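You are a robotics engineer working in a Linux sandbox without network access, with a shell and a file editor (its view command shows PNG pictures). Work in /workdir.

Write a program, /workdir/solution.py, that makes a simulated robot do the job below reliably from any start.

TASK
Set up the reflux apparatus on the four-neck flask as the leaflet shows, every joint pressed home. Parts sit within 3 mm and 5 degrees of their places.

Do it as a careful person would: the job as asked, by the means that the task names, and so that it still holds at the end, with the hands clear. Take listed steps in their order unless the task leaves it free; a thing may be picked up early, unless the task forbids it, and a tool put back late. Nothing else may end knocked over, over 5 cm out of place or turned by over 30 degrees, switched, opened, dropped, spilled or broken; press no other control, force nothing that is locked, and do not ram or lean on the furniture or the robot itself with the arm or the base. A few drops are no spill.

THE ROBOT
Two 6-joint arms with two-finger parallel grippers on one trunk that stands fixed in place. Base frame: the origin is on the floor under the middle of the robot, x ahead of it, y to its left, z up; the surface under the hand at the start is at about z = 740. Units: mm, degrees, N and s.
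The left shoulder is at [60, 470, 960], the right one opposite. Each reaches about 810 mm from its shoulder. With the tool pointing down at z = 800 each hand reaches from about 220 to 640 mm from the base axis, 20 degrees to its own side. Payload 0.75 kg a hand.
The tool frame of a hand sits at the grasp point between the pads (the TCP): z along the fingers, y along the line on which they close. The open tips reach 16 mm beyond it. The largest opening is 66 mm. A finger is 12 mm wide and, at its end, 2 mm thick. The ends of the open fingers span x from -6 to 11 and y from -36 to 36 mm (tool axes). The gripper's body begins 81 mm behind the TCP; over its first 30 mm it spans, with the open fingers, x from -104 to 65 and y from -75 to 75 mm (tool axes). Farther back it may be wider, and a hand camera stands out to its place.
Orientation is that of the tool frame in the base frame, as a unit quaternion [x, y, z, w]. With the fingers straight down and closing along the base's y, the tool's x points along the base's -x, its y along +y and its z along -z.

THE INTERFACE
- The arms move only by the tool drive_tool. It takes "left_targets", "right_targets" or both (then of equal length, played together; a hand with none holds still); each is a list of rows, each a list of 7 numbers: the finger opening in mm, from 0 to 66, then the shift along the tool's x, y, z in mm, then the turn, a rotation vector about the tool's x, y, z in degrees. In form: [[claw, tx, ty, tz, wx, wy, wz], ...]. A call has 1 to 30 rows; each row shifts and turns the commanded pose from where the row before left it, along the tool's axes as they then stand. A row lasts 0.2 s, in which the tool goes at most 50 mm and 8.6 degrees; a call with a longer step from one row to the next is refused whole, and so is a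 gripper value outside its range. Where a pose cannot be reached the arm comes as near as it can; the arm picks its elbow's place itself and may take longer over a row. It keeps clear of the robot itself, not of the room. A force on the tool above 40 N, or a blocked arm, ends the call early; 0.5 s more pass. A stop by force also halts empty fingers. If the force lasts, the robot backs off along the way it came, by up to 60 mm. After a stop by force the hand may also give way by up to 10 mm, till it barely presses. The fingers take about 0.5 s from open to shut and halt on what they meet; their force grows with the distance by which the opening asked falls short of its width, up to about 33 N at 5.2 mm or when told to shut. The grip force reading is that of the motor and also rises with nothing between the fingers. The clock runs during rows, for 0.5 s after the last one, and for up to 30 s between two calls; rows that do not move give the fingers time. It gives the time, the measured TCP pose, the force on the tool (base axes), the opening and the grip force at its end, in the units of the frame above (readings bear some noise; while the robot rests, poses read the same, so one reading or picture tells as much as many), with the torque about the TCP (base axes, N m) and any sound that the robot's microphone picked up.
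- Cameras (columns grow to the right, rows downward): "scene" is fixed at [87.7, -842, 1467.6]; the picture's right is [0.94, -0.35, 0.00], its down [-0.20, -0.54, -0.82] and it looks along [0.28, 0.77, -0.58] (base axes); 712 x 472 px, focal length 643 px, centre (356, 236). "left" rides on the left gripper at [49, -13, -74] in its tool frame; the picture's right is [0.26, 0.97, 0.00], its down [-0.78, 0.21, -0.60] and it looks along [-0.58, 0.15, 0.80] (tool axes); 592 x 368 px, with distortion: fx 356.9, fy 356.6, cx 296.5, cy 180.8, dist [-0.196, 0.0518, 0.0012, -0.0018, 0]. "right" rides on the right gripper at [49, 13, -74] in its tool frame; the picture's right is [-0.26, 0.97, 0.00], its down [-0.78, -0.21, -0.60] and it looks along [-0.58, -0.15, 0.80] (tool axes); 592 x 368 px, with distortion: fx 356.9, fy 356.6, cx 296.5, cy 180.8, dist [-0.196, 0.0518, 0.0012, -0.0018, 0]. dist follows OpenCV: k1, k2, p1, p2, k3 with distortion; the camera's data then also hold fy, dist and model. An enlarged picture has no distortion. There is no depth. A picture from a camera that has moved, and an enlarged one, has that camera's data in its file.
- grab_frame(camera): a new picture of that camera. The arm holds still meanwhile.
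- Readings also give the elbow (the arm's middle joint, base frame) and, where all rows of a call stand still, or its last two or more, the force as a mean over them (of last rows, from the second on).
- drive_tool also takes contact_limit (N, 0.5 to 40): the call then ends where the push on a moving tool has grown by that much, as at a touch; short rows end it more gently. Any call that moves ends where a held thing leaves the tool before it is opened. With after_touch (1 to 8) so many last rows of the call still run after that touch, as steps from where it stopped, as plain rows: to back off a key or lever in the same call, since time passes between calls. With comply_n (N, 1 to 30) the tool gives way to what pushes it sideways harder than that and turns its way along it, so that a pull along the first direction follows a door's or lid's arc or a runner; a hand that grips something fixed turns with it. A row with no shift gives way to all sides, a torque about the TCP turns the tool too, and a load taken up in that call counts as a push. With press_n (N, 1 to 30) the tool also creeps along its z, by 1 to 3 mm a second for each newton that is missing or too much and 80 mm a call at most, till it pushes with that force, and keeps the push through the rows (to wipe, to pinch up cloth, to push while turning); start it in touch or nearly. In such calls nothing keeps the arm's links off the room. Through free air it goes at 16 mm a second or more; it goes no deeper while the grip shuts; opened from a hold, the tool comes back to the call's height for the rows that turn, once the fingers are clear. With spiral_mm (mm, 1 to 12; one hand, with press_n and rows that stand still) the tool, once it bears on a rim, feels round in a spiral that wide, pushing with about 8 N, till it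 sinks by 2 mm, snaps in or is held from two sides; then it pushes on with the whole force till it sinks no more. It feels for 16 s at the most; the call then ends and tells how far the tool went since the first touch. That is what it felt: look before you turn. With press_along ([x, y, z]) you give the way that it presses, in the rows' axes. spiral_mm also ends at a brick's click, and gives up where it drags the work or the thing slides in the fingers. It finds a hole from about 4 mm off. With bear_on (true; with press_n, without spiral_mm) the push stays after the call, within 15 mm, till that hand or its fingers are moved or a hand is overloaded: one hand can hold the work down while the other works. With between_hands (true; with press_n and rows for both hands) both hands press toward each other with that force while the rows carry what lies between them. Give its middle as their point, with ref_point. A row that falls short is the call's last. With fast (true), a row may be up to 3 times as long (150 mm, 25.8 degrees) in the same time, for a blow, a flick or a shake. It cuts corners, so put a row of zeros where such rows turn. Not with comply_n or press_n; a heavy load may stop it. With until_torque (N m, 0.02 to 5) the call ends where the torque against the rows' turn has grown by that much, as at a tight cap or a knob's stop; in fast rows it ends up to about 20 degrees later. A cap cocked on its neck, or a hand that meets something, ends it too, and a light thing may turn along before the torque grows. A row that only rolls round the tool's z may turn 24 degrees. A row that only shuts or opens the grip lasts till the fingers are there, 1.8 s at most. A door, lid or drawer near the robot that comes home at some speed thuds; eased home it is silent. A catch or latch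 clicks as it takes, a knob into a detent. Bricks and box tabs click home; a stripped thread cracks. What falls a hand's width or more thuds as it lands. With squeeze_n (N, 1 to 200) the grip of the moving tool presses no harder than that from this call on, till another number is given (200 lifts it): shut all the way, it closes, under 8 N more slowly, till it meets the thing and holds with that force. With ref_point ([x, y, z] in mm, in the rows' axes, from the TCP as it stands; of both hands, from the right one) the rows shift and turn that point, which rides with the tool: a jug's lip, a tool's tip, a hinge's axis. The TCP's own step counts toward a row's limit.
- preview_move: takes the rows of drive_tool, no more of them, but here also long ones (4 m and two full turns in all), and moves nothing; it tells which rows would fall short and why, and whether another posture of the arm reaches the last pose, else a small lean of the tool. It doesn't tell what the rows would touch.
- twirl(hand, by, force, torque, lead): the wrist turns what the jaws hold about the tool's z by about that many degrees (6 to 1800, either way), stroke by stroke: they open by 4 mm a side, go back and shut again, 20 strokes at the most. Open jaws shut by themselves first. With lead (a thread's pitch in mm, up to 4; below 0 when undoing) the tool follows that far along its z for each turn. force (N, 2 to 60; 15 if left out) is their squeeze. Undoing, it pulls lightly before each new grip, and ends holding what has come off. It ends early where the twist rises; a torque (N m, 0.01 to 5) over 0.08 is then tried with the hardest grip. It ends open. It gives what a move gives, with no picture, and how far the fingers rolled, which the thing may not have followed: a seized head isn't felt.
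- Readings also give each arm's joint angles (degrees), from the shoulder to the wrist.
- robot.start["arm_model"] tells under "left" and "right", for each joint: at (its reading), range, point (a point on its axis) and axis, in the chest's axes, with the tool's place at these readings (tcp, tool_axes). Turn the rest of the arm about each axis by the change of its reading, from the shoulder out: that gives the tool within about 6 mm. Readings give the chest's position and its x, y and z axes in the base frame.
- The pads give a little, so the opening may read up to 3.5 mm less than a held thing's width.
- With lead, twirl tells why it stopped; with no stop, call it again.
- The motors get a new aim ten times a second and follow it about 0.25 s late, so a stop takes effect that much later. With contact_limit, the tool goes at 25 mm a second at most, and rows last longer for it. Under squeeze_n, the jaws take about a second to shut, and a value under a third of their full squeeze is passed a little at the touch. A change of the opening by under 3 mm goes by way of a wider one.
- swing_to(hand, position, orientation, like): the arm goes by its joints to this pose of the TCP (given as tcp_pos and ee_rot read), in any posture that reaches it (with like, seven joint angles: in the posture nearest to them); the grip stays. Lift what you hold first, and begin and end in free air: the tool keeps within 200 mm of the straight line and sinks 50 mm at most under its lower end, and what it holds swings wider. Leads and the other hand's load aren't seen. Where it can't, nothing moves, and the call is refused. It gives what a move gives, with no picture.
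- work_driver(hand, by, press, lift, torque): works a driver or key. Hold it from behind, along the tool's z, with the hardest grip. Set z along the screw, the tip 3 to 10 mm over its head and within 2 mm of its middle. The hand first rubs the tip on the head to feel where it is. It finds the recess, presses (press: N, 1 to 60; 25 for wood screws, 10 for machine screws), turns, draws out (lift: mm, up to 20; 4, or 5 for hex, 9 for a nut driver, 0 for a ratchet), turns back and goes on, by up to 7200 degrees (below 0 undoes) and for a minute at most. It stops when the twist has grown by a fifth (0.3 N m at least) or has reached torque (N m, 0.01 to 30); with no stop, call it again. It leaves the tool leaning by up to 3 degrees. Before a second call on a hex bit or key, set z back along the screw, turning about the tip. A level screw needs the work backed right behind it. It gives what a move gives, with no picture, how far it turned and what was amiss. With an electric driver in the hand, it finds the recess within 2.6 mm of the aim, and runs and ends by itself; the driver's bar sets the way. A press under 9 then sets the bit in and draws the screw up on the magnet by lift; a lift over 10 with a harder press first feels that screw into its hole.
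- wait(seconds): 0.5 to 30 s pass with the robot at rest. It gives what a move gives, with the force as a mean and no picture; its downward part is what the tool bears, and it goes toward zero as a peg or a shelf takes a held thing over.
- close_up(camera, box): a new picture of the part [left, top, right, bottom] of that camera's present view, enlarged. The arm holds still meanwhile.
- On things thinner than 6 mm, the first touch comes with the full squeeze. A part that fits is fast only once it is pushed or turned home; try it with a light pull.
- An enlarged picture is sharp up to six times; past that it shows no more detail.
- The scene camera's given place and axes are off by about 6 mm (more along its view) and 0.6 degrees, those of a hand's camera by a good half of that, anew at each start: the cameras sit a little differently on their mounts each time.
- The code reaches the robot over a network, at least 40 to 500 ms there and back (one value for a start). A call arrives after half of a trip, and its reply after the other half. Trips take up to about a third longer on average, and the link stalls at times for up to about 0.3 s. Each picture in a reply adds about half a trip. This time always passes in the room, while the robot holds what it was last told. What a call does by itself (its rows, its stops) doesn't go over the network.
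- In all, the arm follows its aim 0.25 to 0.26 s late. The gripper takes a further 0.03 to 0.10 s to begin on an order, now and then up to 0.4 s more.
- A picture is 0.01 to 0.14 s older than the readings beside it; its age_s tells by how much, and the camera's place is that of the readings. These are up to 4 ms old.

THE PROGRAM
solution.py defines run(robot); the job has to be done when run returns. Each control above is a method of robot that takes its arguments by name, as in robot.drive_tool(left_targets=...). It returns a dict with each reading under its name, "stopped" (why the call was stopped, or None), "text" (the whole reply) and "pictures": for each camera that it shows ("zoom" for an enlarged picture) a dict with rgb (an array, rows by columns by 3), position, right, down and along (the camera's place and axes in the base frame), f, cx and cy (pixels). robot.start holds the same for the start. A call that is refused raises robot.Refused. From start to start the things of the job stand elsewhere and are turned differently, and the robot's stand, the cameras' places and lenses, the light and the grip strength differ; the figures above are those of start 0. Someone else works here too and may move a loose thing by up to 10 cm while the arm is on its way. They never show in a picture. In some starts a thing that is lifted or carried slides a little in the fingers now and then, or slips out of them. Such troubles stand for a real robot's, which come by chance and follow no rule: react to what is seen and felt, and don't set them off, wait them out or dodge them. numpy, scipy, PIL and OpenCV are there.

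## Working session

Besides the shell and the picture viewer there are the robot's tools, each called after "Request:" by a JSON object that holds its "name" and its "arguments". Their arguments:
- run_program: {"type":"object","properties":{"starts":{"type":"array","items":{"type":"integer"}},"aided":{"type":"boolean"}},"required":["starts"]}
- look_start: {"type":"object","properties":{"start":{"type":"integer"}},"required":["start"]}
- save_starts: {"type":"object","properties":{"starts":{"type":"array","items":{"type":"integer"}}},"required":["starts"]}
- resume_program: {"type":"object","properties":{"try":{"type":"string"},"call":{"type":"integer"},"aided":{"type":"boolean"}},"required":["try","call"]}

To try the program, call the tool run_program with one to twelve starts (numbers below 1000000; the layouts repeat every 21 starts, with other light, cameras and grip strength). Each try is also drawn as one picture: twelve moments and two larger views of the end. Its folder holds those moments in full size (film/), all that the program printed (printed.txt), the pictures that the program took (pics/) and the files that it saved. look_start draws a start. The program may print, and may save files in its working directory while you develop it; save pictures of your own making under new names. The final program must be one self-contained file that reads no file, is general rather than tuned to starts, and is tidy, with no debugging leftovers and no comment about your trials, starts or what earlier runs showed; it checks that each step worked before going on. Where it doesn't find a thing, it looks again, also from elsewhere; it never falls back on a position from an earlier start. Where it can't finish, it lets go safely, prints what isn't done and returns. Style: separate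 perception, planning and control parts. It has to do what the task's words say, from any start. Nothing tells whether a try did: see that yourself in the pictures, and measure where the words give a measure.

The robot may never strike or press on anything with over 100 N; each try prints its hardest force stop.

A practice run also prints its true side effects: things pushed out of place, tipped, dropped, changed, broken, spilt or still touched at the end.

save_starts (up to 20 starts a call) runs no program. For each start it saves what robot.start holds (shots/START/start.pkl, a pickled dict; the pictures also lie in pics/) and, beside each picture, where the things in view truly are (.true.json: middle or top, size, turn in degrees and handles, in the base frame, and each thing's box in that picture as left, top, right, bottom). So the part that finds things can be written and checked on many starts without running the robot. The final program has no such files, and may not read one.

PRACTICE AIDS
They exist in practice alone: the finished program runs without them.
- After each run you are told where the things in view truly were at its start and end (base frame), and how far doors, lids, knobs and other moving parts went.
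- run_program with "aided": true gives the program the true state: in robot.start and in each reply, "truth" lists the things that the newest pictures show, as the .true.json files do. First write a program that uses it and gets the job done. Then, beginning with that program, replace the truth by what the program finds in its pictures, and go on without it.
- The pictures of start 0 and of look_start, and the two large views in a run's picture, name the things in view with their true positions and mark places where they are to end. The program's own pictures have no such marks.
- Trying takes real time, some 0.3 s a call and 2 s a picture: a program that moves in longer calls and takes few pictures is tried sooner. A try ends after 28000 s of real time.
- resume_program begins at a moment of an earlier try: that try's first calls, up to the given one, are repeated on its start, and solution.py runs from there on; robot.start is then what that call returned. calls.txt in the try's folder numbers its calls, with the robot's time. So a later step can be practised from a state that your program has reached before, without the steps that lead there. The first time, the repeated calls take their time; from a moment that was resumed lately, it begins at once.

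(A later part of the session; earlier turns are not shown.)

Request:
{"name": "run_program", "arguments": {"starts": [0,3], "aided": true}}

```text
start 0: the program crashed; ended at 28 s after 29 calls; force stops 0; side effects: none; picture: runs/008_start0/film.png
truly, at the start (base frame, mm): red septum middle [283.0, -95.0, 761.0], turned -60.0 degrees; thermometer adapter middle [430.0, -278.0, 769.0], turned -40.0 degrees; dropping funnel middle [452.0, 132.0, 830.0], turned -7.0 degrees; bulb condenser middle [316.0, 131.0, 834.0], turned 168.0 degrees; yellow thermometer middle [359.0, 70.0, 861.0], turned -89.0 degrees; green stopper middle [324.0, -160.0, 762.0], turned -53.0 degrees; drying tube middle [501.0, -217.0, 795.0], turned -82.0 degrees; glassware holder middle [359.0, 70.0, 782.0], turned -89.0 degrees; glassware holder middle [380.0, -350.0, 759.0], turned -90.0 degrees; scrap tray middle [315.0, 295.0, 754.0], turned -90.0 degrees; leaflet middle [637.0, -281.0, 873.0], turned -91.0 degrees; clogged cartridge middle [470.0, 280.0, 770.0], turned -90.0 degrees
truly, at the end (base frame, mm): red septum middle [283.0, -95.0, 761.0], turned -60.0 degrees; thermometer adapter middle [430.0, -278.0, 769.0], turned -40.0 degrees; dropping funnel middle [452.0, 132.0, 830.0], turned -7.0 degrees; bulb condenser middle [316.0, 131.0, 834.0], turned 168.0 degrees; yellow thermometer middle [359.0, 70.0, 861.0], turned -89.0 degrees; green stopper middle [324.0, -160.0, 762.0], turned -53.0 degrees; drying tube middle [501.0, -217.0, 795.0], turned -82.0 degrees; leaflet middle [637.0, -281.0, 873.0], turned -91.0 degrees; clamp knob middle [300.0, 430.0, 754.0], turned -90.0 degrees; filter hood middle [450.0, 390.0, 784.0], turned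 -90.0 degrees; filter base middle [410.0, 530.0, 817.0], turned -90.0 degrees; glassware holder middle [380.0, -350.0, 759.0], turned -90.0 degrees; scrap tray middle [315.0, 295.0, 754.0], turned -90.0 degrees; glassware holder middle [359.0, 70.0, 782.0], turned -89.0 degrees; clogged cartridge middle [470.0, 280.0, 770.0], turned -90.0 degrees; leaflet middle [639.0, 530.0, 873.0], turned -90.0 degrees
.27 0.76] lag [-0.24 -1.58 -0.75  0.06  0.23 -0.26] [2.3, 1.5, -0.4] [0.05, 0.02, -0.06]
0.2 meas [0.47 2.04 0.97 0.23 0.47 0.41] lag [-0.27 -1.84 -0.77 -0.03 -0.27 -0.21] [2.0, 1.0, -1.3] [0.03, 0.1, -0.01]
0 meas [ 0.3   1.68  1.09  0.1  -0.    0.09] lag [-0.3  -1.68 -1.09 -0.1   0.   -0.09] [1.7, 1.5, -0.5] [-0.01, 0.12, -0.05]
-1 meas [-0.7   0.68  0.14 -1.04 -0.77 -0.69] lag [-0.3  -1.68 -1.14  0.04 -0.23 -0.31] [0.0, 0.9, -1.5] [0.03, 0.13, -0.02]
-2 meas [-1.87 -0.33 -0.81 -1.9  -1.79 -1.86] lag [-0.13 -1.67 -1.19 -0.1  -0.21 -0.14] [-0.2, 1.2, -1.9] [0.01, 0.09, -0.04]
-2 meas [-1.9  -0.26 -1.09 -1.9  -1.58 -1.86] lag [-0.1  -1.74 -0.91 -0.1  -0.42 -0.14] [0.7, 0.7, -2.3] [0.07, 0.07, -0.04]
-1.7 meas [-1.9  -0.34 -0.91 -1.84 -1.8  -1.97] lag [ 0.2  -1.36 -0.79  0.14  0.1   0.27] [2.5, 0.0, -0.6] [0.02, -0.08, 0.03]
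-1.4 meas [-1.71 -0.34 -0.93 -1.76 -1.16 -1.59] lag [ 0.31 -1.06 -0.47  0.36 -0.24  0.19] [-0.7, -0.2, -1.0] [0.0, -0.09, 0.04]
-1.1 meas [-1.33 -0.3  -0.99 -1.6  -0.78 -1.03] lag [ 0.23 -0.8  -0.11  0.5  -0.32 -0.07] [0.3, -0.6, 0.3] [0.01, -0.1, 0.0]
-0.8 meas [-1.32 -0.3  -0.54 -0.62 -0.81 -1.02] lag [ 0.52 -0.5  -0.26 -0.18  0.01  0.22] [0.2, 0.0, 1.4] [0.0, -0.02, -0.01]
-0.5 meas [-0.85 -0.28  0.14 -0.45 -0.66 -0.9 ] lag [ 0.35 -0.22 -0.64 -0.05  0.16  0.4 ] [-0.9, -1.8, 0.7] [0.0, -0.05, 0.04]
-0.2 meas [-0.54  0.29  0.05 -0.25 -0.19 -0.3 ] lag [ 0.34 -0.49 -0.25  0.05 -0.01  0.1 ] [-1.4, -0.5, 0.0] [-0.02, -0.09, 0.06]
0 meas [-0.4   0.49  0.12 -0.04 -0.07 -0.13] lag [ 0.4  -0.49 -0.12  0.04  0.07  0.13] [-1.0, 0.0, 2.0] [0.03, -0.05, -0.02]
wait [-0.33  0.6   0.11 -0.12  0.18 -0.12]
Traceback (most recent call last):
  File "solution.py", line 25, in run
    r,m=go([q0+s*a for a in(-1.2,-1.2,1,1,-.8,-.8,.6,.6,-.4,-.4,.2,.2,0)],cur); cur=q0; print('dither',pre,m-q0,r[h+'_ft_force'])
        ~~^^^^^^^^^^^^^^^^^^^^^^^^^^^^^^^^^^^^^^^^^^^^^^^^^^^^^^^^^^^^^^^^^^^^
  File "solution.py", line 14, in go
    r=robot.drive_tool(right_targets=rows); return r,k.nearest(T(r),cur)
Refused: row 1 steps farther than a row can; nothing moved

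start 3: the program crashed; ended at 35 s after 29 calls; force stops 0; side effects: none; picture: runs/008_start3/film.png
truly, at the start (base frame, mm): red septum middle [449.0, -191.0, 761.0], turned 93.0 degrees; thermometer adapter middle [320.0, -170.0, 769.0], turned 12.0 degrees; dropping funnel middle [345.0, 193.0, 830.0], turned -90.0 degrees; bulb condenser middle [535.0, 217.0, 834.0], turned -18.0 degrees; yellow thermometer middle [516.0, 283.0, 861.0], turned -101.0 degrees; green stopper middle [294.0, 159.0, 762.0], turned 64.0 degrees; drying tube middle [421.0, -75.0, 799.0], turned 132.0 degrees; glassware holder middle [454.0, -56.0, 759.0], turned -94.0 degrees; glassware holder middle [516.0, 283.0, 782.0], turned -101.0 degrees
truly, at the end (base frame, mm): red septum middle [449.0, -191.0, 761.0], turned 93.0 degrees; thermometer adapter middle [320.0, -170.0, 769.0], turned 12.0 degrees; dropping funnel middle [345.0, 193.0, 830.0], turned -90.0 degrees; bulb condenser middle [535.0, 217.0, 834.0], turned -18.0 degrees; yellow thermometer middle [516.0, 283.0, 861.0], turned -101.0 degrees; green stopper middle [294.0, 159.0, 762.0], turned 64.0 degrees; drying tube middle [421.0, -75.0, 799.0], turned 132.0 degrees; glassware holder middle [454.0, -56.0, 759.0], turned -94.0 degrees; leaflet middle [689.0, -15.0, 873.0], turned -90.0 degrees; scrap tray middle [365.0, 545.0, 754.0], turned -90.0 degrees; clamp knob middle [350.0, 680.0, 754.0], turned -90.0 degrees; filter hood middle [500.0, 640.0, 784.0], turned -90.0 degrees; clogged cartridge middle [520.0, 530.0, 770.0], turned -90.0 degrees; filter base middle [460.0, 780.0, 817.0], turned -90.0 degrees
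6  1.04] lag [-0.42 -1.88 -1.06 -0.06 -0.1  -0.54] [0.2, -0.1, -2.7] [0.04, 0.01, -0.04]
0.2 meas [0.4  1.98 1.37 0.34 0.27 0.44] lag [-0.2  -1.78 -1.17 -0.14 -0.07 -0.24] [-0.7, 0.3, -1.9] [-0.04, 0.11, -0.03]
0 meas [0.34 1.71 1.02 0.13 0.25 0.32] lag [-0.34 -1.71 -1.02 -0.13 -0.25 -0.32] [1.2, 0.9, -2.2] [-0.04, 0.09, -0.07]
-1 meas [-0.52  0.32  0.63 -1.04 -0.78 -0.45] lag [-0.48 -1.32 -1.63  0.04 -0.22 -0.55] [0.1, 1.3, -2.8] [0.05, 0.01, -0.01]
-2 meas [-1.48 -0.53 -0.86 -1.94 -1.44 -1.25] lag [-0.52 -1.47 -1.14 -0.06 -0.56 -0.75] [-0.3, 1.0, -2.3] [0.08, 0.07, -0.06]
-2 meas [-1.49 -0.53 -1.07 -2.3  -1.31 -1.19] lag [-0.51 -1.47 -0.93  0.3  -0.69 -0.81] [1.0, 1.5, -2.7] [0.04, 0.06, -0.01]
-1.7 meas [-1.5  -0.55 -1.1  -2.2  -1.11 -1.2 ] lag [-0.2  -1.15 -0.6   0.5  -0.59 -0.5 ] [-3.4, -0.9, -3.4] [0.03, -0.11, 0.01]
-1.4 meas [-1.53 -0.55 -1.12 -1.7  -1.11 -1.3 ] lag [ 0.13 -0.85 -0.28  0.3  -0.29 -0.1 ] [0.9, -0.5, 0.2] [-0.05, -0.07, 0.05]
-1.1 meas [-1.36 -0.62 -0.94 -1.35 -0.91 -1.25] lag [ 0.26 -0.48 -0.16  0.25 -0.19  0.15] [-1.0, -0.2, 0.0] [-0.04, -0.1, 0.04]
-0.8 meas [-0.98 -0.57 -0.34 -1.05 -0.95 -0.89] lag [ 0.18 -0.23 -0.46  0.25  0.15  0.09] [0.8, -0.5, 2.0] [-0.04, -0.04, 0.01]
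-0.5 meas [-0.7  -0.34 -0.09 -0.79 -0.8  -0.77] lag [ 0.2  -0.16 -0.41  0.29  0.3   0.27] [0.8, 0.4, 2.0] [-0.02, -0.06, 0.05]
-0.2 meas [-0.3  -0.08  0.35 -0.59 -0.41 -0.36] lag [ 0.1  -0.12 -0.55  0.39  0.21  0.16] [1.2, -0.1, 1.9] [-0.1, 0.03, 0.08]
0 meas [-0.14  0.15  0.48 -0.35 -0.16  0.  ] lag [ 0.14 -0.15 -0.48  0.35  0.16 -0.  ] [0.9, 0.2, 2.0] [-0.01, -0.06, 0.09]
wait [-0.04  0.25  0.41 -0.42  0.02  0.04]
Traceback (most recent call last):
  File "solution.py", line 25, in run
    r,m=go([q0+s*a for a in(-1.2,-1.2,1,1,-.8,-.8,.6,.6,-.4,-.4,.2,.2,0)],cur); cur=q0; print('dither',pre,m-q0,r[h+'_ft_force'])
        ~~^^^^^^^^^^^^^^^^^^^^^^^^^^^^^^^^^^^^^^^^^^^^^^^^^^^^^^^^^^^^^^^^^^^^
  File "solution.py", line 14, in go
    r=robot.drive_tool(right_targets=rows); return r,k.nearest(T(r),cur)
Refused: row 1 steps farther than a row can; nothing moved
```

```bash
cd /workdir; ls -la --time-style=full-iso runs/008*/ runs/009*/ | egrep "printed|solution|calls"; head -62 runs/008*/printed.txt | cut -c1-170; echo; sed -n '2,32p' runs/009*/printed.txt | cut -c1-110
```

```text
-rw-r--r--  1 agent agent     562 1970-01-01 00:00:00.000000000 +0000 calls.txt
-rw-r--r--  1 agent agent    3969 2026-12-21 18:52:03.146809174 +0000 printed.txt
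-rw-r--r--  1 agent agent    1500 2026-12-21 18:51:34.741874302 +0000 solution.py
-rw-r--r--  1 agent agent     564 1970-01-01 00:00:00.000000000 +0000 calls.txt
-rw-r--r--  1 agent agent    3971 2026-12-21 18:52:08.547283426 +0000 printed.txt
-rw-r--r--  1 agent agent    1500 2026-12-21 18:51:34.333682935 +0000 solution.py
==> runs/008_start0/printed.txt <==
[-0.04 -0.38  0.02 -0.08 -0.05  0.03]
pose [ 492.82 -182.68 1082.25] [ 0.    6.61  3.96 -0.05  0.29  0.03]
0 meas [ 0.26  0.35  1.13 -0.36  0.29 -0.32] lag [-0.26 -0.35 -1.13  0.36 -0.29  0.32] [-4.5, -2.7, -2.6] [-0.05, 0.01, 0.1]
0 meas [ 0.26  0.37  1.08 -0.36  0.32 -0.32] lag [-0.26 -0.37 -1.08  0.36 -0.32  0.32] [-5.1, -2.2, -2.2] [-0.08, 0.03, 0.08]
1 meas [0.63 1.42 1.07 0.74 1.04 0.52] lag [ 0.37 -0.42 -0.07  0.26 -0.04  0.48] [0.7, -0.1, 1.4] [-0.02, -0.09, 0.06]
2 meas [1.68 2.31 2.12 1.65 2.05 1.62] lag [ 0.32 -0.31 -0.12  0.35 -0.05  0.38] [0.7, 0.3, 2.0] [0.01, -0.07, 0.0]
2.3 meas [1.81 2.63 2.81 2.1  2.47 1.86] lag [ 0.49 -0.33 -0.51  0.2  -0.17  0.44] [-1.7, -1.6, -0.5] [0.0, -0.11, 0.05]
2.3 meas [1.83 2.7  2.74 2.18 2.6  1.89] lag [ 0.47 -0.4  -0.44  0.12 -0.3   0.41] [-1.7, -1.1, 0.2] [0.01, -0.09, 0.03]
2.0 meas [1.87 2.68 2.74 2.08 2.49 1.83] lag [ 0.13 -0.68 -0.74 -0.08 -0.49  0.17] [-2.6, -0.7, -0.3] [-0.05, 0.03, -0.01]
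1.7 meas [1.82 2.7  2.39 1.98 2.23 1.66] lag [-0.12 -1.   -0.69 -0.28 -0.53  0.04] [-2.5, -0.8, -1.1] [0.01, 0.08, -0.06]
1.4 meas [1.79 2.74 2.22 1.12 1.67 1.8 ] lag [-0.39 -1.34 -0.82  0.28 -0.27 -0.4 ] [-0.1, 0.6, -1.0] [0.01, 0.07, 0.05]
1.1 meas [1.25 2.68 1.84 1.04 1.46 1.31] lag [-0.15 -1.58 -0.74  0.06 -0.36 -0.21] [1.5, 0.0, -0.9] [0.0, 0.06, 0.04]
0.8 meas [1.16 2.62 1.82 0.86 1.07 0.89] lag [-0.36 -1.82 -1.02 -0.06 -0.27 -0.09] [1.4, 0.8, -2.3] [0.01, 0.09, -0.09]
0.5 meas [0.74 2.08 1.25 0.44 0.27 0.76] lag [-0.24 -1.58 -0.75  0.06  0.23 -0.26] [2.3, 1.5, -0.4] [0.05, 0.02, -0.06]
0.2 meas [0.47 2.04 0.97 0.23 0.47 0.41] lag [-0.27 -1.84 -0.77 -0.03 -0.27 -0.21] [2.0, 1.0, -1.3] [0.03, 0.1, -0.01]
0 meas [ 0.3   1.68  1.09  0.1  -0.    0.09] lag [-0.3  -1.68 -1.09 -0.1   0.   -0.09] [1.7, 1.5, -0.5] [-0.01, 0.12, -0.05]
-1 meas [-0.7   0.68  0.14 -1.04 -0.77 -0.69] lag [-0.3  -1.68 -1.14  0.04 -0.23 -0.31] [0.0, 0.9, -1.5] [0.03, 0.13, -0.02]
-2 meas [-1.87 -0.33 -0.81 -1.9  -1.79 -1.86] lag [-0.13 -1.67 -1.19 -0.1  -0.21 -0.14] [-0.2, 1.2, -1.9] [0.01, 0.09, -0.04]
-2 meas [-1.9  -0.26 -1.09 -1.9  -1.58 -1.86] lag [-0.1  -1.74 -0.91 -0.1  -0.42 -0.14] [0.7, 0.7, -2.3] [0.07, 0.07, -0.04]
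-1.7 meas [-1.9  -0.34 -0.91 -1.84 -1.8  -1.97] lag [ 0.2  -1.36 -0.79  0.14  0.1   0.27] [2.5, 0.0, -0.6] [0.02, -0.08, 0.03]
-1.4 meas [-1.71 -0.34 -0.93 -1.76 -1.16 -1.59] lag [ 0.31 -1.06 -0.47  0.36 -0.24  0.19] [-0.7, -0.2, -1.0] [0.0, -0.09, 0.04]
-1.1 meas [-1.33 -0.3  -0.99 -1.6  -0.78 -1.03] lag [ 0.23 -0.8  -0.11  0.5  -0.32 -0.07] [0.3, -0.6, 0.3] [0.01, -0.1, 0.0]
-0.8 meas [-1.32 -0.3  -0.54 -0.62 -0.81 -1.02] lag [ 0.52 -0.5  -0.26 -0.18  0.01  0.22] [0.2, 0.0, 1.4] [0.0, -0.02, -0.01]
-0.5 meas [-0.85 -0.28  0.14 -0.45 -0.66 -0.9 ] lag [ 0.35 -0.22 -0.64 -0.05  0.16  0.4 ] [-0.9, -1.8, 0.7] [0.0, -0.05, 0.04]
-0.2 meas [-0.54  0.29  0.05 -0.25 -0.19 -0.3 ] lag [ 0.34 -0.49 -0.25  0.05 -0.01  0.1 ] [-1.4, -0.5, 0.0] [-0.02, -0.09, 0.06]
0 meas [-0.4   0.49  0.12 -0.04 -0.07 -0.13] lag [ 0.4  -0.49 -0.12  0.04  0.07  0.13] [-1.0, 0.0, 2.0] [0.03, -0.05, -0.02]
wait [-0.33  0.6   0.11 -0.12  0.18 -0.12]
Traceback (most recent call last):
  File "solution.py", line 25, in run
    r,m=go([q0+s*a for a in(-1.2,-1.2,1,1,-.8,-.8,.6,.6,-.4,-.4,.2,.2,0)],cur); cur=q0; print('dither',pre,m-q0,r[h+'_ft_force'])
        ~~^^^^^^^^^^^^^^^^^^^^^^^^^^^^^^^^^^^^^^^^^^^^^^^^^^^^^^^^^^^^^^^^^^^^
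  File "solution.py", line 14, in go
    r=robot.drive_tool(right_targets=rows); return r,k.nearest(T(r),cur)
Refused: row 1 steps farther than a row can; nothing moved

==> runs/008_start3/printed.txt <==
[-0.06 -0.07  0.23  0.03 -0.07  0.04]
pose [ 492.78 -182.59 1082.11] [ 0.    6.61  3.96 -0.05  0.29  0.03]
0 meas [ 0.21  1.53  0.51 -0.08 -0.08 -0.58] lag [-0.21 -1.53 -0.51  0.08  0.08  0.58] [6.4, 4.1, 2.0] [-0.08, 0.02, 0.06]
0 meas [ 0.17  1.55  0.44 -0.07 -0.03 -0.61] lag [-0.17 -1.55 -0.44  0.07  0.03  0.61] [6.4, 2.8, 1.8] [-0.07, 0.01, 0.06]
1 meas [0.77 1.48 1.09 0.47 1.02 1.09] lag [ 0.23 -0.48 -0.09  0.53 -0.02 -0.09] [-0.6, -0.1, 1.2] [-0.03, -0.11, 0.06]
2 meas [1.76 2.48 2.21 1.76 1.67 1.71] lag [ 0.24 -0.48 -0.21  0.24  0.33  0.29] [0.4, -0.8, 2.0] [-0.04, -0.11, 0.04]
2.3 meas [2.14 2.82 2.38 1.79 2.14 2.39] lag [ 0.16 -0.52 -0.08  0.51  0.16 -0.09] [-0.3, -1.6, 1.2] [-0.02, -0.07, 0.06]
2.3 meas [2.17 2.87 2.34 1.76 2.24 2.44] lag [ 0.13 -0.57 -0.04  0.54  0.06 -0.14] [0.3, 0.2, 1.7] [-0.01, -0.03, 0.03]
2.0 meas [2.18 2.91 2.3  1.78 2.12 2.43] lag [-0.18 -0.91 -0.3   0.22 -0.12 -0.43] [1.1, 1.4, 1.3] [-0.05, 0.03, -0.02]
1.7 meas [2.03 2.87 2.4  1.75 1.97 2.19] lag [-0.33 -1.17 -0.7  -0.05 -0.27 -0.49] [-3.6, 0.1, -2.4] [0.08, 0.01, -0.07]
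1.4 meas [1.85 2.87 2.38 1.33 1.62 1.72] lag [-0.45 -1.47 -0.98  0.07 -0.22 -0.32] [-2.4, -1.1, -1.7] [0.01, 0.08, -0.04]
1.1 meas [1.52 2.76 2.2  0.98 0.97 1.5 ] lag [-0.42 -1.66 -1.1   0.12  0.13 -0.4 ] [-0.4, 0.1, -1.9] [-0.02, 0.09, -0.03]
0.8 meas [1.21 2.7  1.89 0.8  1.01 1.09] lag [-0.41 -1.9  -1.09 -0.   -0.21 -0.29] [0.2, 0.1, -2.3] [0.01, 0.11, -0.01]
0.5 meas [0.92 2.38 1.56 0.56 0.6  1.04] lag [-0.42 -1.88 -1.06 -0.06 -0.1  -0.54] [0.2, -0.1, -2.7] [0.04, 0.01, -0.04]
0.2 meas [0.4  1.98 1.37 0.34 0.27 0.44] lag [-0.2  -1.78 -1.17 -0.14 -0.07 -0.24] [-0.7, 0.3, -1.9] [-0.04, 0.11, -0.03]
0 meas [0.34 1.71 1.02 0.13 0.25 0.32] lag [-0.34 -1.71 -1.02 -0.13 -0.25 -0.32] [1.2, 0.9, -2.2] [-0.04, 0.09, -0.07]
-1 meas [-0.52  0.32  0.63 -1.04 -0.78 -0.45] lag [-0.48 -1.32 -1.63  0.04 -0.22 -0.55] [0.1, 1.3, -2.8] [0.05, 0.01, -0.01]
-2 meas [-1.48 -0.53 -0.86 -1.94 -1.44 -1.25] lag [-0.52 -1.47 -1.14 -0.06 -0.56 -0.75] [-0.3, 1.0, -2.3] [0.08, 0.07, -0.06]
-2 meas [-1.49 -0.53 -1.07 -2.3  -1.31 -1.19] lag [-0.51 -1.47 -0.93  0.3  -0.69 -0.81] [1.0, 1.5, -2.7] [0.04, 0.06, -0.01]
-1.7 meas [-1.5  -0.55 -1.1  -2.2  -1.11 -1.2 ] lag [-0.2  -1.15 -0.6   0.5  -0.59 -0.5 ] [-3.4, -0.9, -3.4] [0.03, -0.11, 0.01]
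-1.4 meas [-1.53 -0.55 -1.12 -1.7  -1.11 -1.3 ] lag [ 0.13 -0.85 -0.28  0.3  -0.29 -0.1 ] [0.9, -0.5, 0.2] [-0.05, -0.07, 0.05]
-1.1 meas [-1.36 -0.62 -0.94 -1.35 -0.91 -1.25] lag [ 0.26 -0.48 -0.16  0.25 -0.19  0.15] [-1.0, -0.2, 0.0] [-0.04, -0.1, 0.04]
-0.8 meas [-0.98 -0.57 -0.34 -1.05 -0.95 -0.89] lag [ 0.18 -0.23 -0.46  0.25  0.15  0.09] [0.8, -0.5, 2.0] [-0.04, -0.04, 0.01]
-0.5 meas [-0.7  -0.34 -0.09 -0.79 -0.8  -0.77] lag [ 0.2  -0.16 -0.41  0.29  0.3   0.27] [0.8, 0.4, 2.0] [-0.02, -0.06, 0.05]
-0.2 meas [-0.3  -0.08  0.35 -0.59 -0.41 -0.36] lag [ 0.1  -0.12 -0.55  0.39  0.21  0.16] [1.2, -0.1, 1.9] [-0.1, 0.03, 0.08]
0 meas [-0.14  0.15  0.48 -0.35 -0.16  0.  ] lag [ 0.14 -0.15 -0.48  0.35  0.16 -0.  ] [0.9, 0.2, 2.0] [-0.01, -0.06, 0.09]
wait [-0.04  0.25  0.41 -0.42  0.02  0.04]
Traceback (most recent call last):
  File "solution.py", line 25, in run
    r,m=go([q0+s*a for a in(-1.2,-1.2,1,1,-.8,-.8,.6,.6,-.4,-.4,.2,.2,0)],cur); cur=q0; print('dither',pre,m-q0,r[h+'_ft_force'])
        ~~^^^^^^^^^^^^^^^^^^^^^^^^^^^^^^^^^^^^^^^^^^^^^^^^^^^^^^^^^^^^^^^^^^^^
  File "solution.py", line 14, in go
    r=robot.drive_tool(right_targets=rows); return r,k.nearest(T(r),cur)
Refused: row 1 steps farther than a row can; nothing moved
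ls: cannot access 'runs/009*/': No such file or directory
sed: can't read runs/009*/printed.txt: No such file or directory
```

```bash
cd /workdir; ls; ls src dev runs; cat src/00_head.py src/10_geometry.py src/20_kinematics.py; cat dev/load.py
```

```text
dev
mont.py
pics
runs
shots
solution.py
src
start0
tmp
dev:
__pycache__
ba.py
base.py
edge.py
load.py

runs:
002_start1
003_start1
004_start0
005_start0
006_start0
007_start4
008_start0
008_start3

src:
00_head.py
10_geometry.py
20_kinematics.py
"""Sets up the reflux apparatus on the four-neck flask as the leaflet shows."""
import base64
import itertools
import zlib
from dataclasses import dataclass, field, replace

import cv2
import numpy as np
from scipy.spatial.transform import Rotation
# --------------------------------------------------------------------------
# Geometry
# --------------------------------------------------------------------------
X_AXIS, Y_AXIS, UP = np.eye(3)
TABLE = 740.0
HANDS = ('left', 'right')


def norm(v):
    return np.linalg.norm(v, axis=-1)


def unit(v):
    v = np.asarray(v, float)
    return v / np.maximum(norm(v), 1e-12)[..., None]


def rotation(vector):
    """Rotation matrices from rotation vectors in degrees."""
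    return Rotation.from_rotvec(np.array(vector, float), degrees=True).as_matrix()


def turn_of(matrix):
    """Rotation vectors in degrees from rotation matrices."""
    return Rotation.from_matrix(np.array(matrix)).as_rotvec(degrees=True)


def about(axis, degrees):
    """Rotations about coordinate axis 0, 1 or 2."""
    angle = np.radians(degrees)
    matrix = np.zeros(np.shape(angle) + (3, 3))
    i, j = (axis + 1) % 3, (axis + 2) % 3
    matrix[..., axis, axis] = 1
    matrix[..., i, i] = matrix[..., j, j] = np.cos(angle)
    matrix[..., j, i] = np.sin(angle)
    matrix[..., i, j] = -np.sin(angle)
    return matrix


def pose(matrix=np.eye(3), place=(0, 0, 0)):
    matrix, place = np.asarray(matrix, float), np.asarray(place, float)
    result = np.zeros(np.broadcast_shapes(matrix.shape[:-2], place.shape[:-1]) + (4, 4))
    result[..., :3, :3], result[..., :3, 3], result[..., 3, 3] = matrix, place, 1
    return result


def inverse(frame):
    back = np.swapaxes(frame[..., :3, :3], -1, -2)
    return pose(back, -(back @ frame[..., :3, 3:])[..., 0])


def carry(frame, points):
    """Points given in one or many frames, in the axes that the frames are given in."""
    points = np.asarray(points, float)
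    if points.ndim == 1:
        return frame[..., :3, :3] @ points + frame[..., :3, 3]
    return points @ np.swapaxes(frame[..., :3, :3], -1, -2) + frame[..., None, :3, 3]


def shifted(frame, shift):
    return pose(frame[..., :3, :3], frame[..., :3, 3] + shift)


def nudged(frame, step):
    """The frame shifted by step[:3] and turned about its origin by step[3:], in base axes."""
    return pose(rotation(step[3:]) @ frame[:3, :3], frame[:3, 3] + step[:3])


def gap(start, end):
    """The step that nudges the frame start onto the frame end."""
    return np.r_[end[:3, 3] - start[:3, 3], turn_of(end[:3, :3] @ start[:3, :3].T)]


def upright(x, y, z, yaw):
    return pose(about(2, yaw), (x, y, z))


def heading(vector):
    return np.degrees(np.arctan2(vector[..., 1], vector[..., 0]))


def angle_between(a, b):
    return np.degrees(np.arccos(np.clip((unit(a) * unit(b)).sum(-1), -1, 1)))


def wrapped(degrees):
    return (degrees + 180) % 360 - 180


def frame_along(origin, axis, side=(0.31, 0.52, 0.13)):
    """A frame with its z along axis and its y as near to side as can be."""
    z = unit(axis)
    x = unit(np.cross(side, z))
    return pose(np.column_stack([x, np.cross(z, x), z]), origin)
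class Kinematics:
    """One arm's geometry. Joint angles are six, in degrees, signed as on the right arm."""

    def __init__(self, start, hand):
        model = start['arm_model'][hand]
        chest = pose(np.transpose(start['chest axes']), start['chest position'])
        used = [0, 1, 3, 4, 5, 6]
        self.signs = np.array([-1, 1, 1, -1, 1, -1]) if hand == 'left' else np.ones(6)
        points = carry(chest, np.array(model['point'])[used])
        self.shoulder, elbow, wrist = points[1], points[2], points[4]
        self.upper, self.fore = norm(elbow - self.shoulder), norm(wrist - elbow)
        self.hand = norm(carry(chest, model['tcp']) - wrist)
        self.crank = np.degrees(np.arctan2(60, 300))
        self.low, self.high = np.array(model['range'], float)[used].T

    def joints(self, reply, hand):
        return np.array(reply[hand + '_joint angles'])[[0, 1, 3, 4, 5, 6]] * self.signs

    def chain(self, q):
        """The elbow's and the wrist's places and the tool's pose."""
        q = np.asarray(q, float)
        waist = about(2, q[..., 0])
        elbow = self.shoulder + self.upper * (waist @ about(1, q[..., 1] + self.crank))[..., 2]
        forearm = waist @ about(1, q[..., 1] + q[..., 2])
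        wrist = elbow + self.fore * forearm[..., 2]
        tool = forearm @ about(2, q[..., 3]) @ about(1, q[..., 4]) @ about(2, q[..., 5])
        return elbow, wrist, pose(tool, wrist + self.hand * tool[..., 2])

    def forward(self, q):
        return self.chain(q)[2]

    def postures(self, tool):
        """Both wrist postures for tool poses, shape (..., 2, 6); NaN out of reach."""
        reach = tool[..., :3, 3] - self.hand * tool[..., :3, 2] - self.shoulder
        span = norm(reach)
        with np.errstate(invalid='ignore'):
            lift = np.arccos((self.upper ** 2 + span ** 2 - self.fore ** 2) / (2 * self.upper * span))
            bend = np.arccos((span ** 2 - self.upper ** 2 - self.fore ** 2) / (2 * self.upper * self.fore))
        q0 = heading(reach)
        q1 = np.degrees(np.arctan2(norm(reach[..., :2]), reach[..., 2]) - lift) - self.crank
        q2 = np.degrees(bend) + self.crank
        rest = np.swapaxes(about(2, q0) @ about(1, q1 + q2), -1, -2) @ tool[..., :3, :3]
        q3 = heading(rest[..., 2])
        q4 = np.degrees(np.arctan2(norm(rest[..., :2, 2]), rest[..., 2, 2]))
        q5 = np.degrees(np.arctan2(rest[..., 2, 1], -rest[..., 2, 0]))
        return np.stack([np.stack([q0, q1, q2, q3, q4, q5], -1),
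                         np.stack([q0, q1, q2, wrapped(q3 + 180), -q4, wrapped(q5 + 180)], -1)], -2)

    def nearest(self, tool, q):
        """The postures for tool poses that continue q, whatever the joints' ranges."""
        q = np.asarray(q, float)[..., None, :]
        options = q + wrapped(self.postures(tool) - q)
        second = norm(options[..., 1, :] - q[..., 0, :]) < norm(options[..., 0, :] - q[..., 0, :])
        return np.where(second[..., None], options[..., 1, :], options[..., 0, :])

    def room(self, q):
        """Degrees left to the nearest end of a joint's range; negative out of reach."""
        stretch = np.array([0, 0, 22, 0, 0, 0])
        return np.nan_to_num(np.minimum(q - self.low - stretch, self.high - q).min(-1), nan=-99)

    def loads(self, q):
        """Torques of the arm's own weight on its joints, in N m."""
        elbow, wrist, tool = self.chain(q)
        side = about(2, q[..., 0])[..., 1]
        pitch = (tool[..., :3, :3] @ about(2, -q[..., 5]))[..., 1]
        axes = [UP, side, side, unit(wrist - elbow), pitch, tool[..., :3, 2]]
        pivots = [self.shoulder, self.shoulder, elbow, wrist, wrist, wrist]
        links = [(1, 0.8, (self.shoulder + elbow) / 2), (2, 0.7, (elbow + wrist) / 2),
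                 (5, 0.9, carry(tool, (-15, 0, -100)))]
        return np.stack([sum(mass * (np.cross(middle - pivots[j], -0.0098 * UP) * axes[j]).sum(-1)
                             for last, mass, middle in links if j <= last) for j in range(6)], -1)
import glob,pickle,sys,time,os,json
def source(upto='99'):
    return [f for f in sorted(glob.glob('/workdir/src/*.py')) if os.path.basename(f)[:2]<=upto]
for _f in source(os.environ.get('UPTO','99')): exec(compile(open(_f).read(),_f,'exec'),globals())
np.set_printoptions(precision=2,suppress=True,linewidth=200)
```

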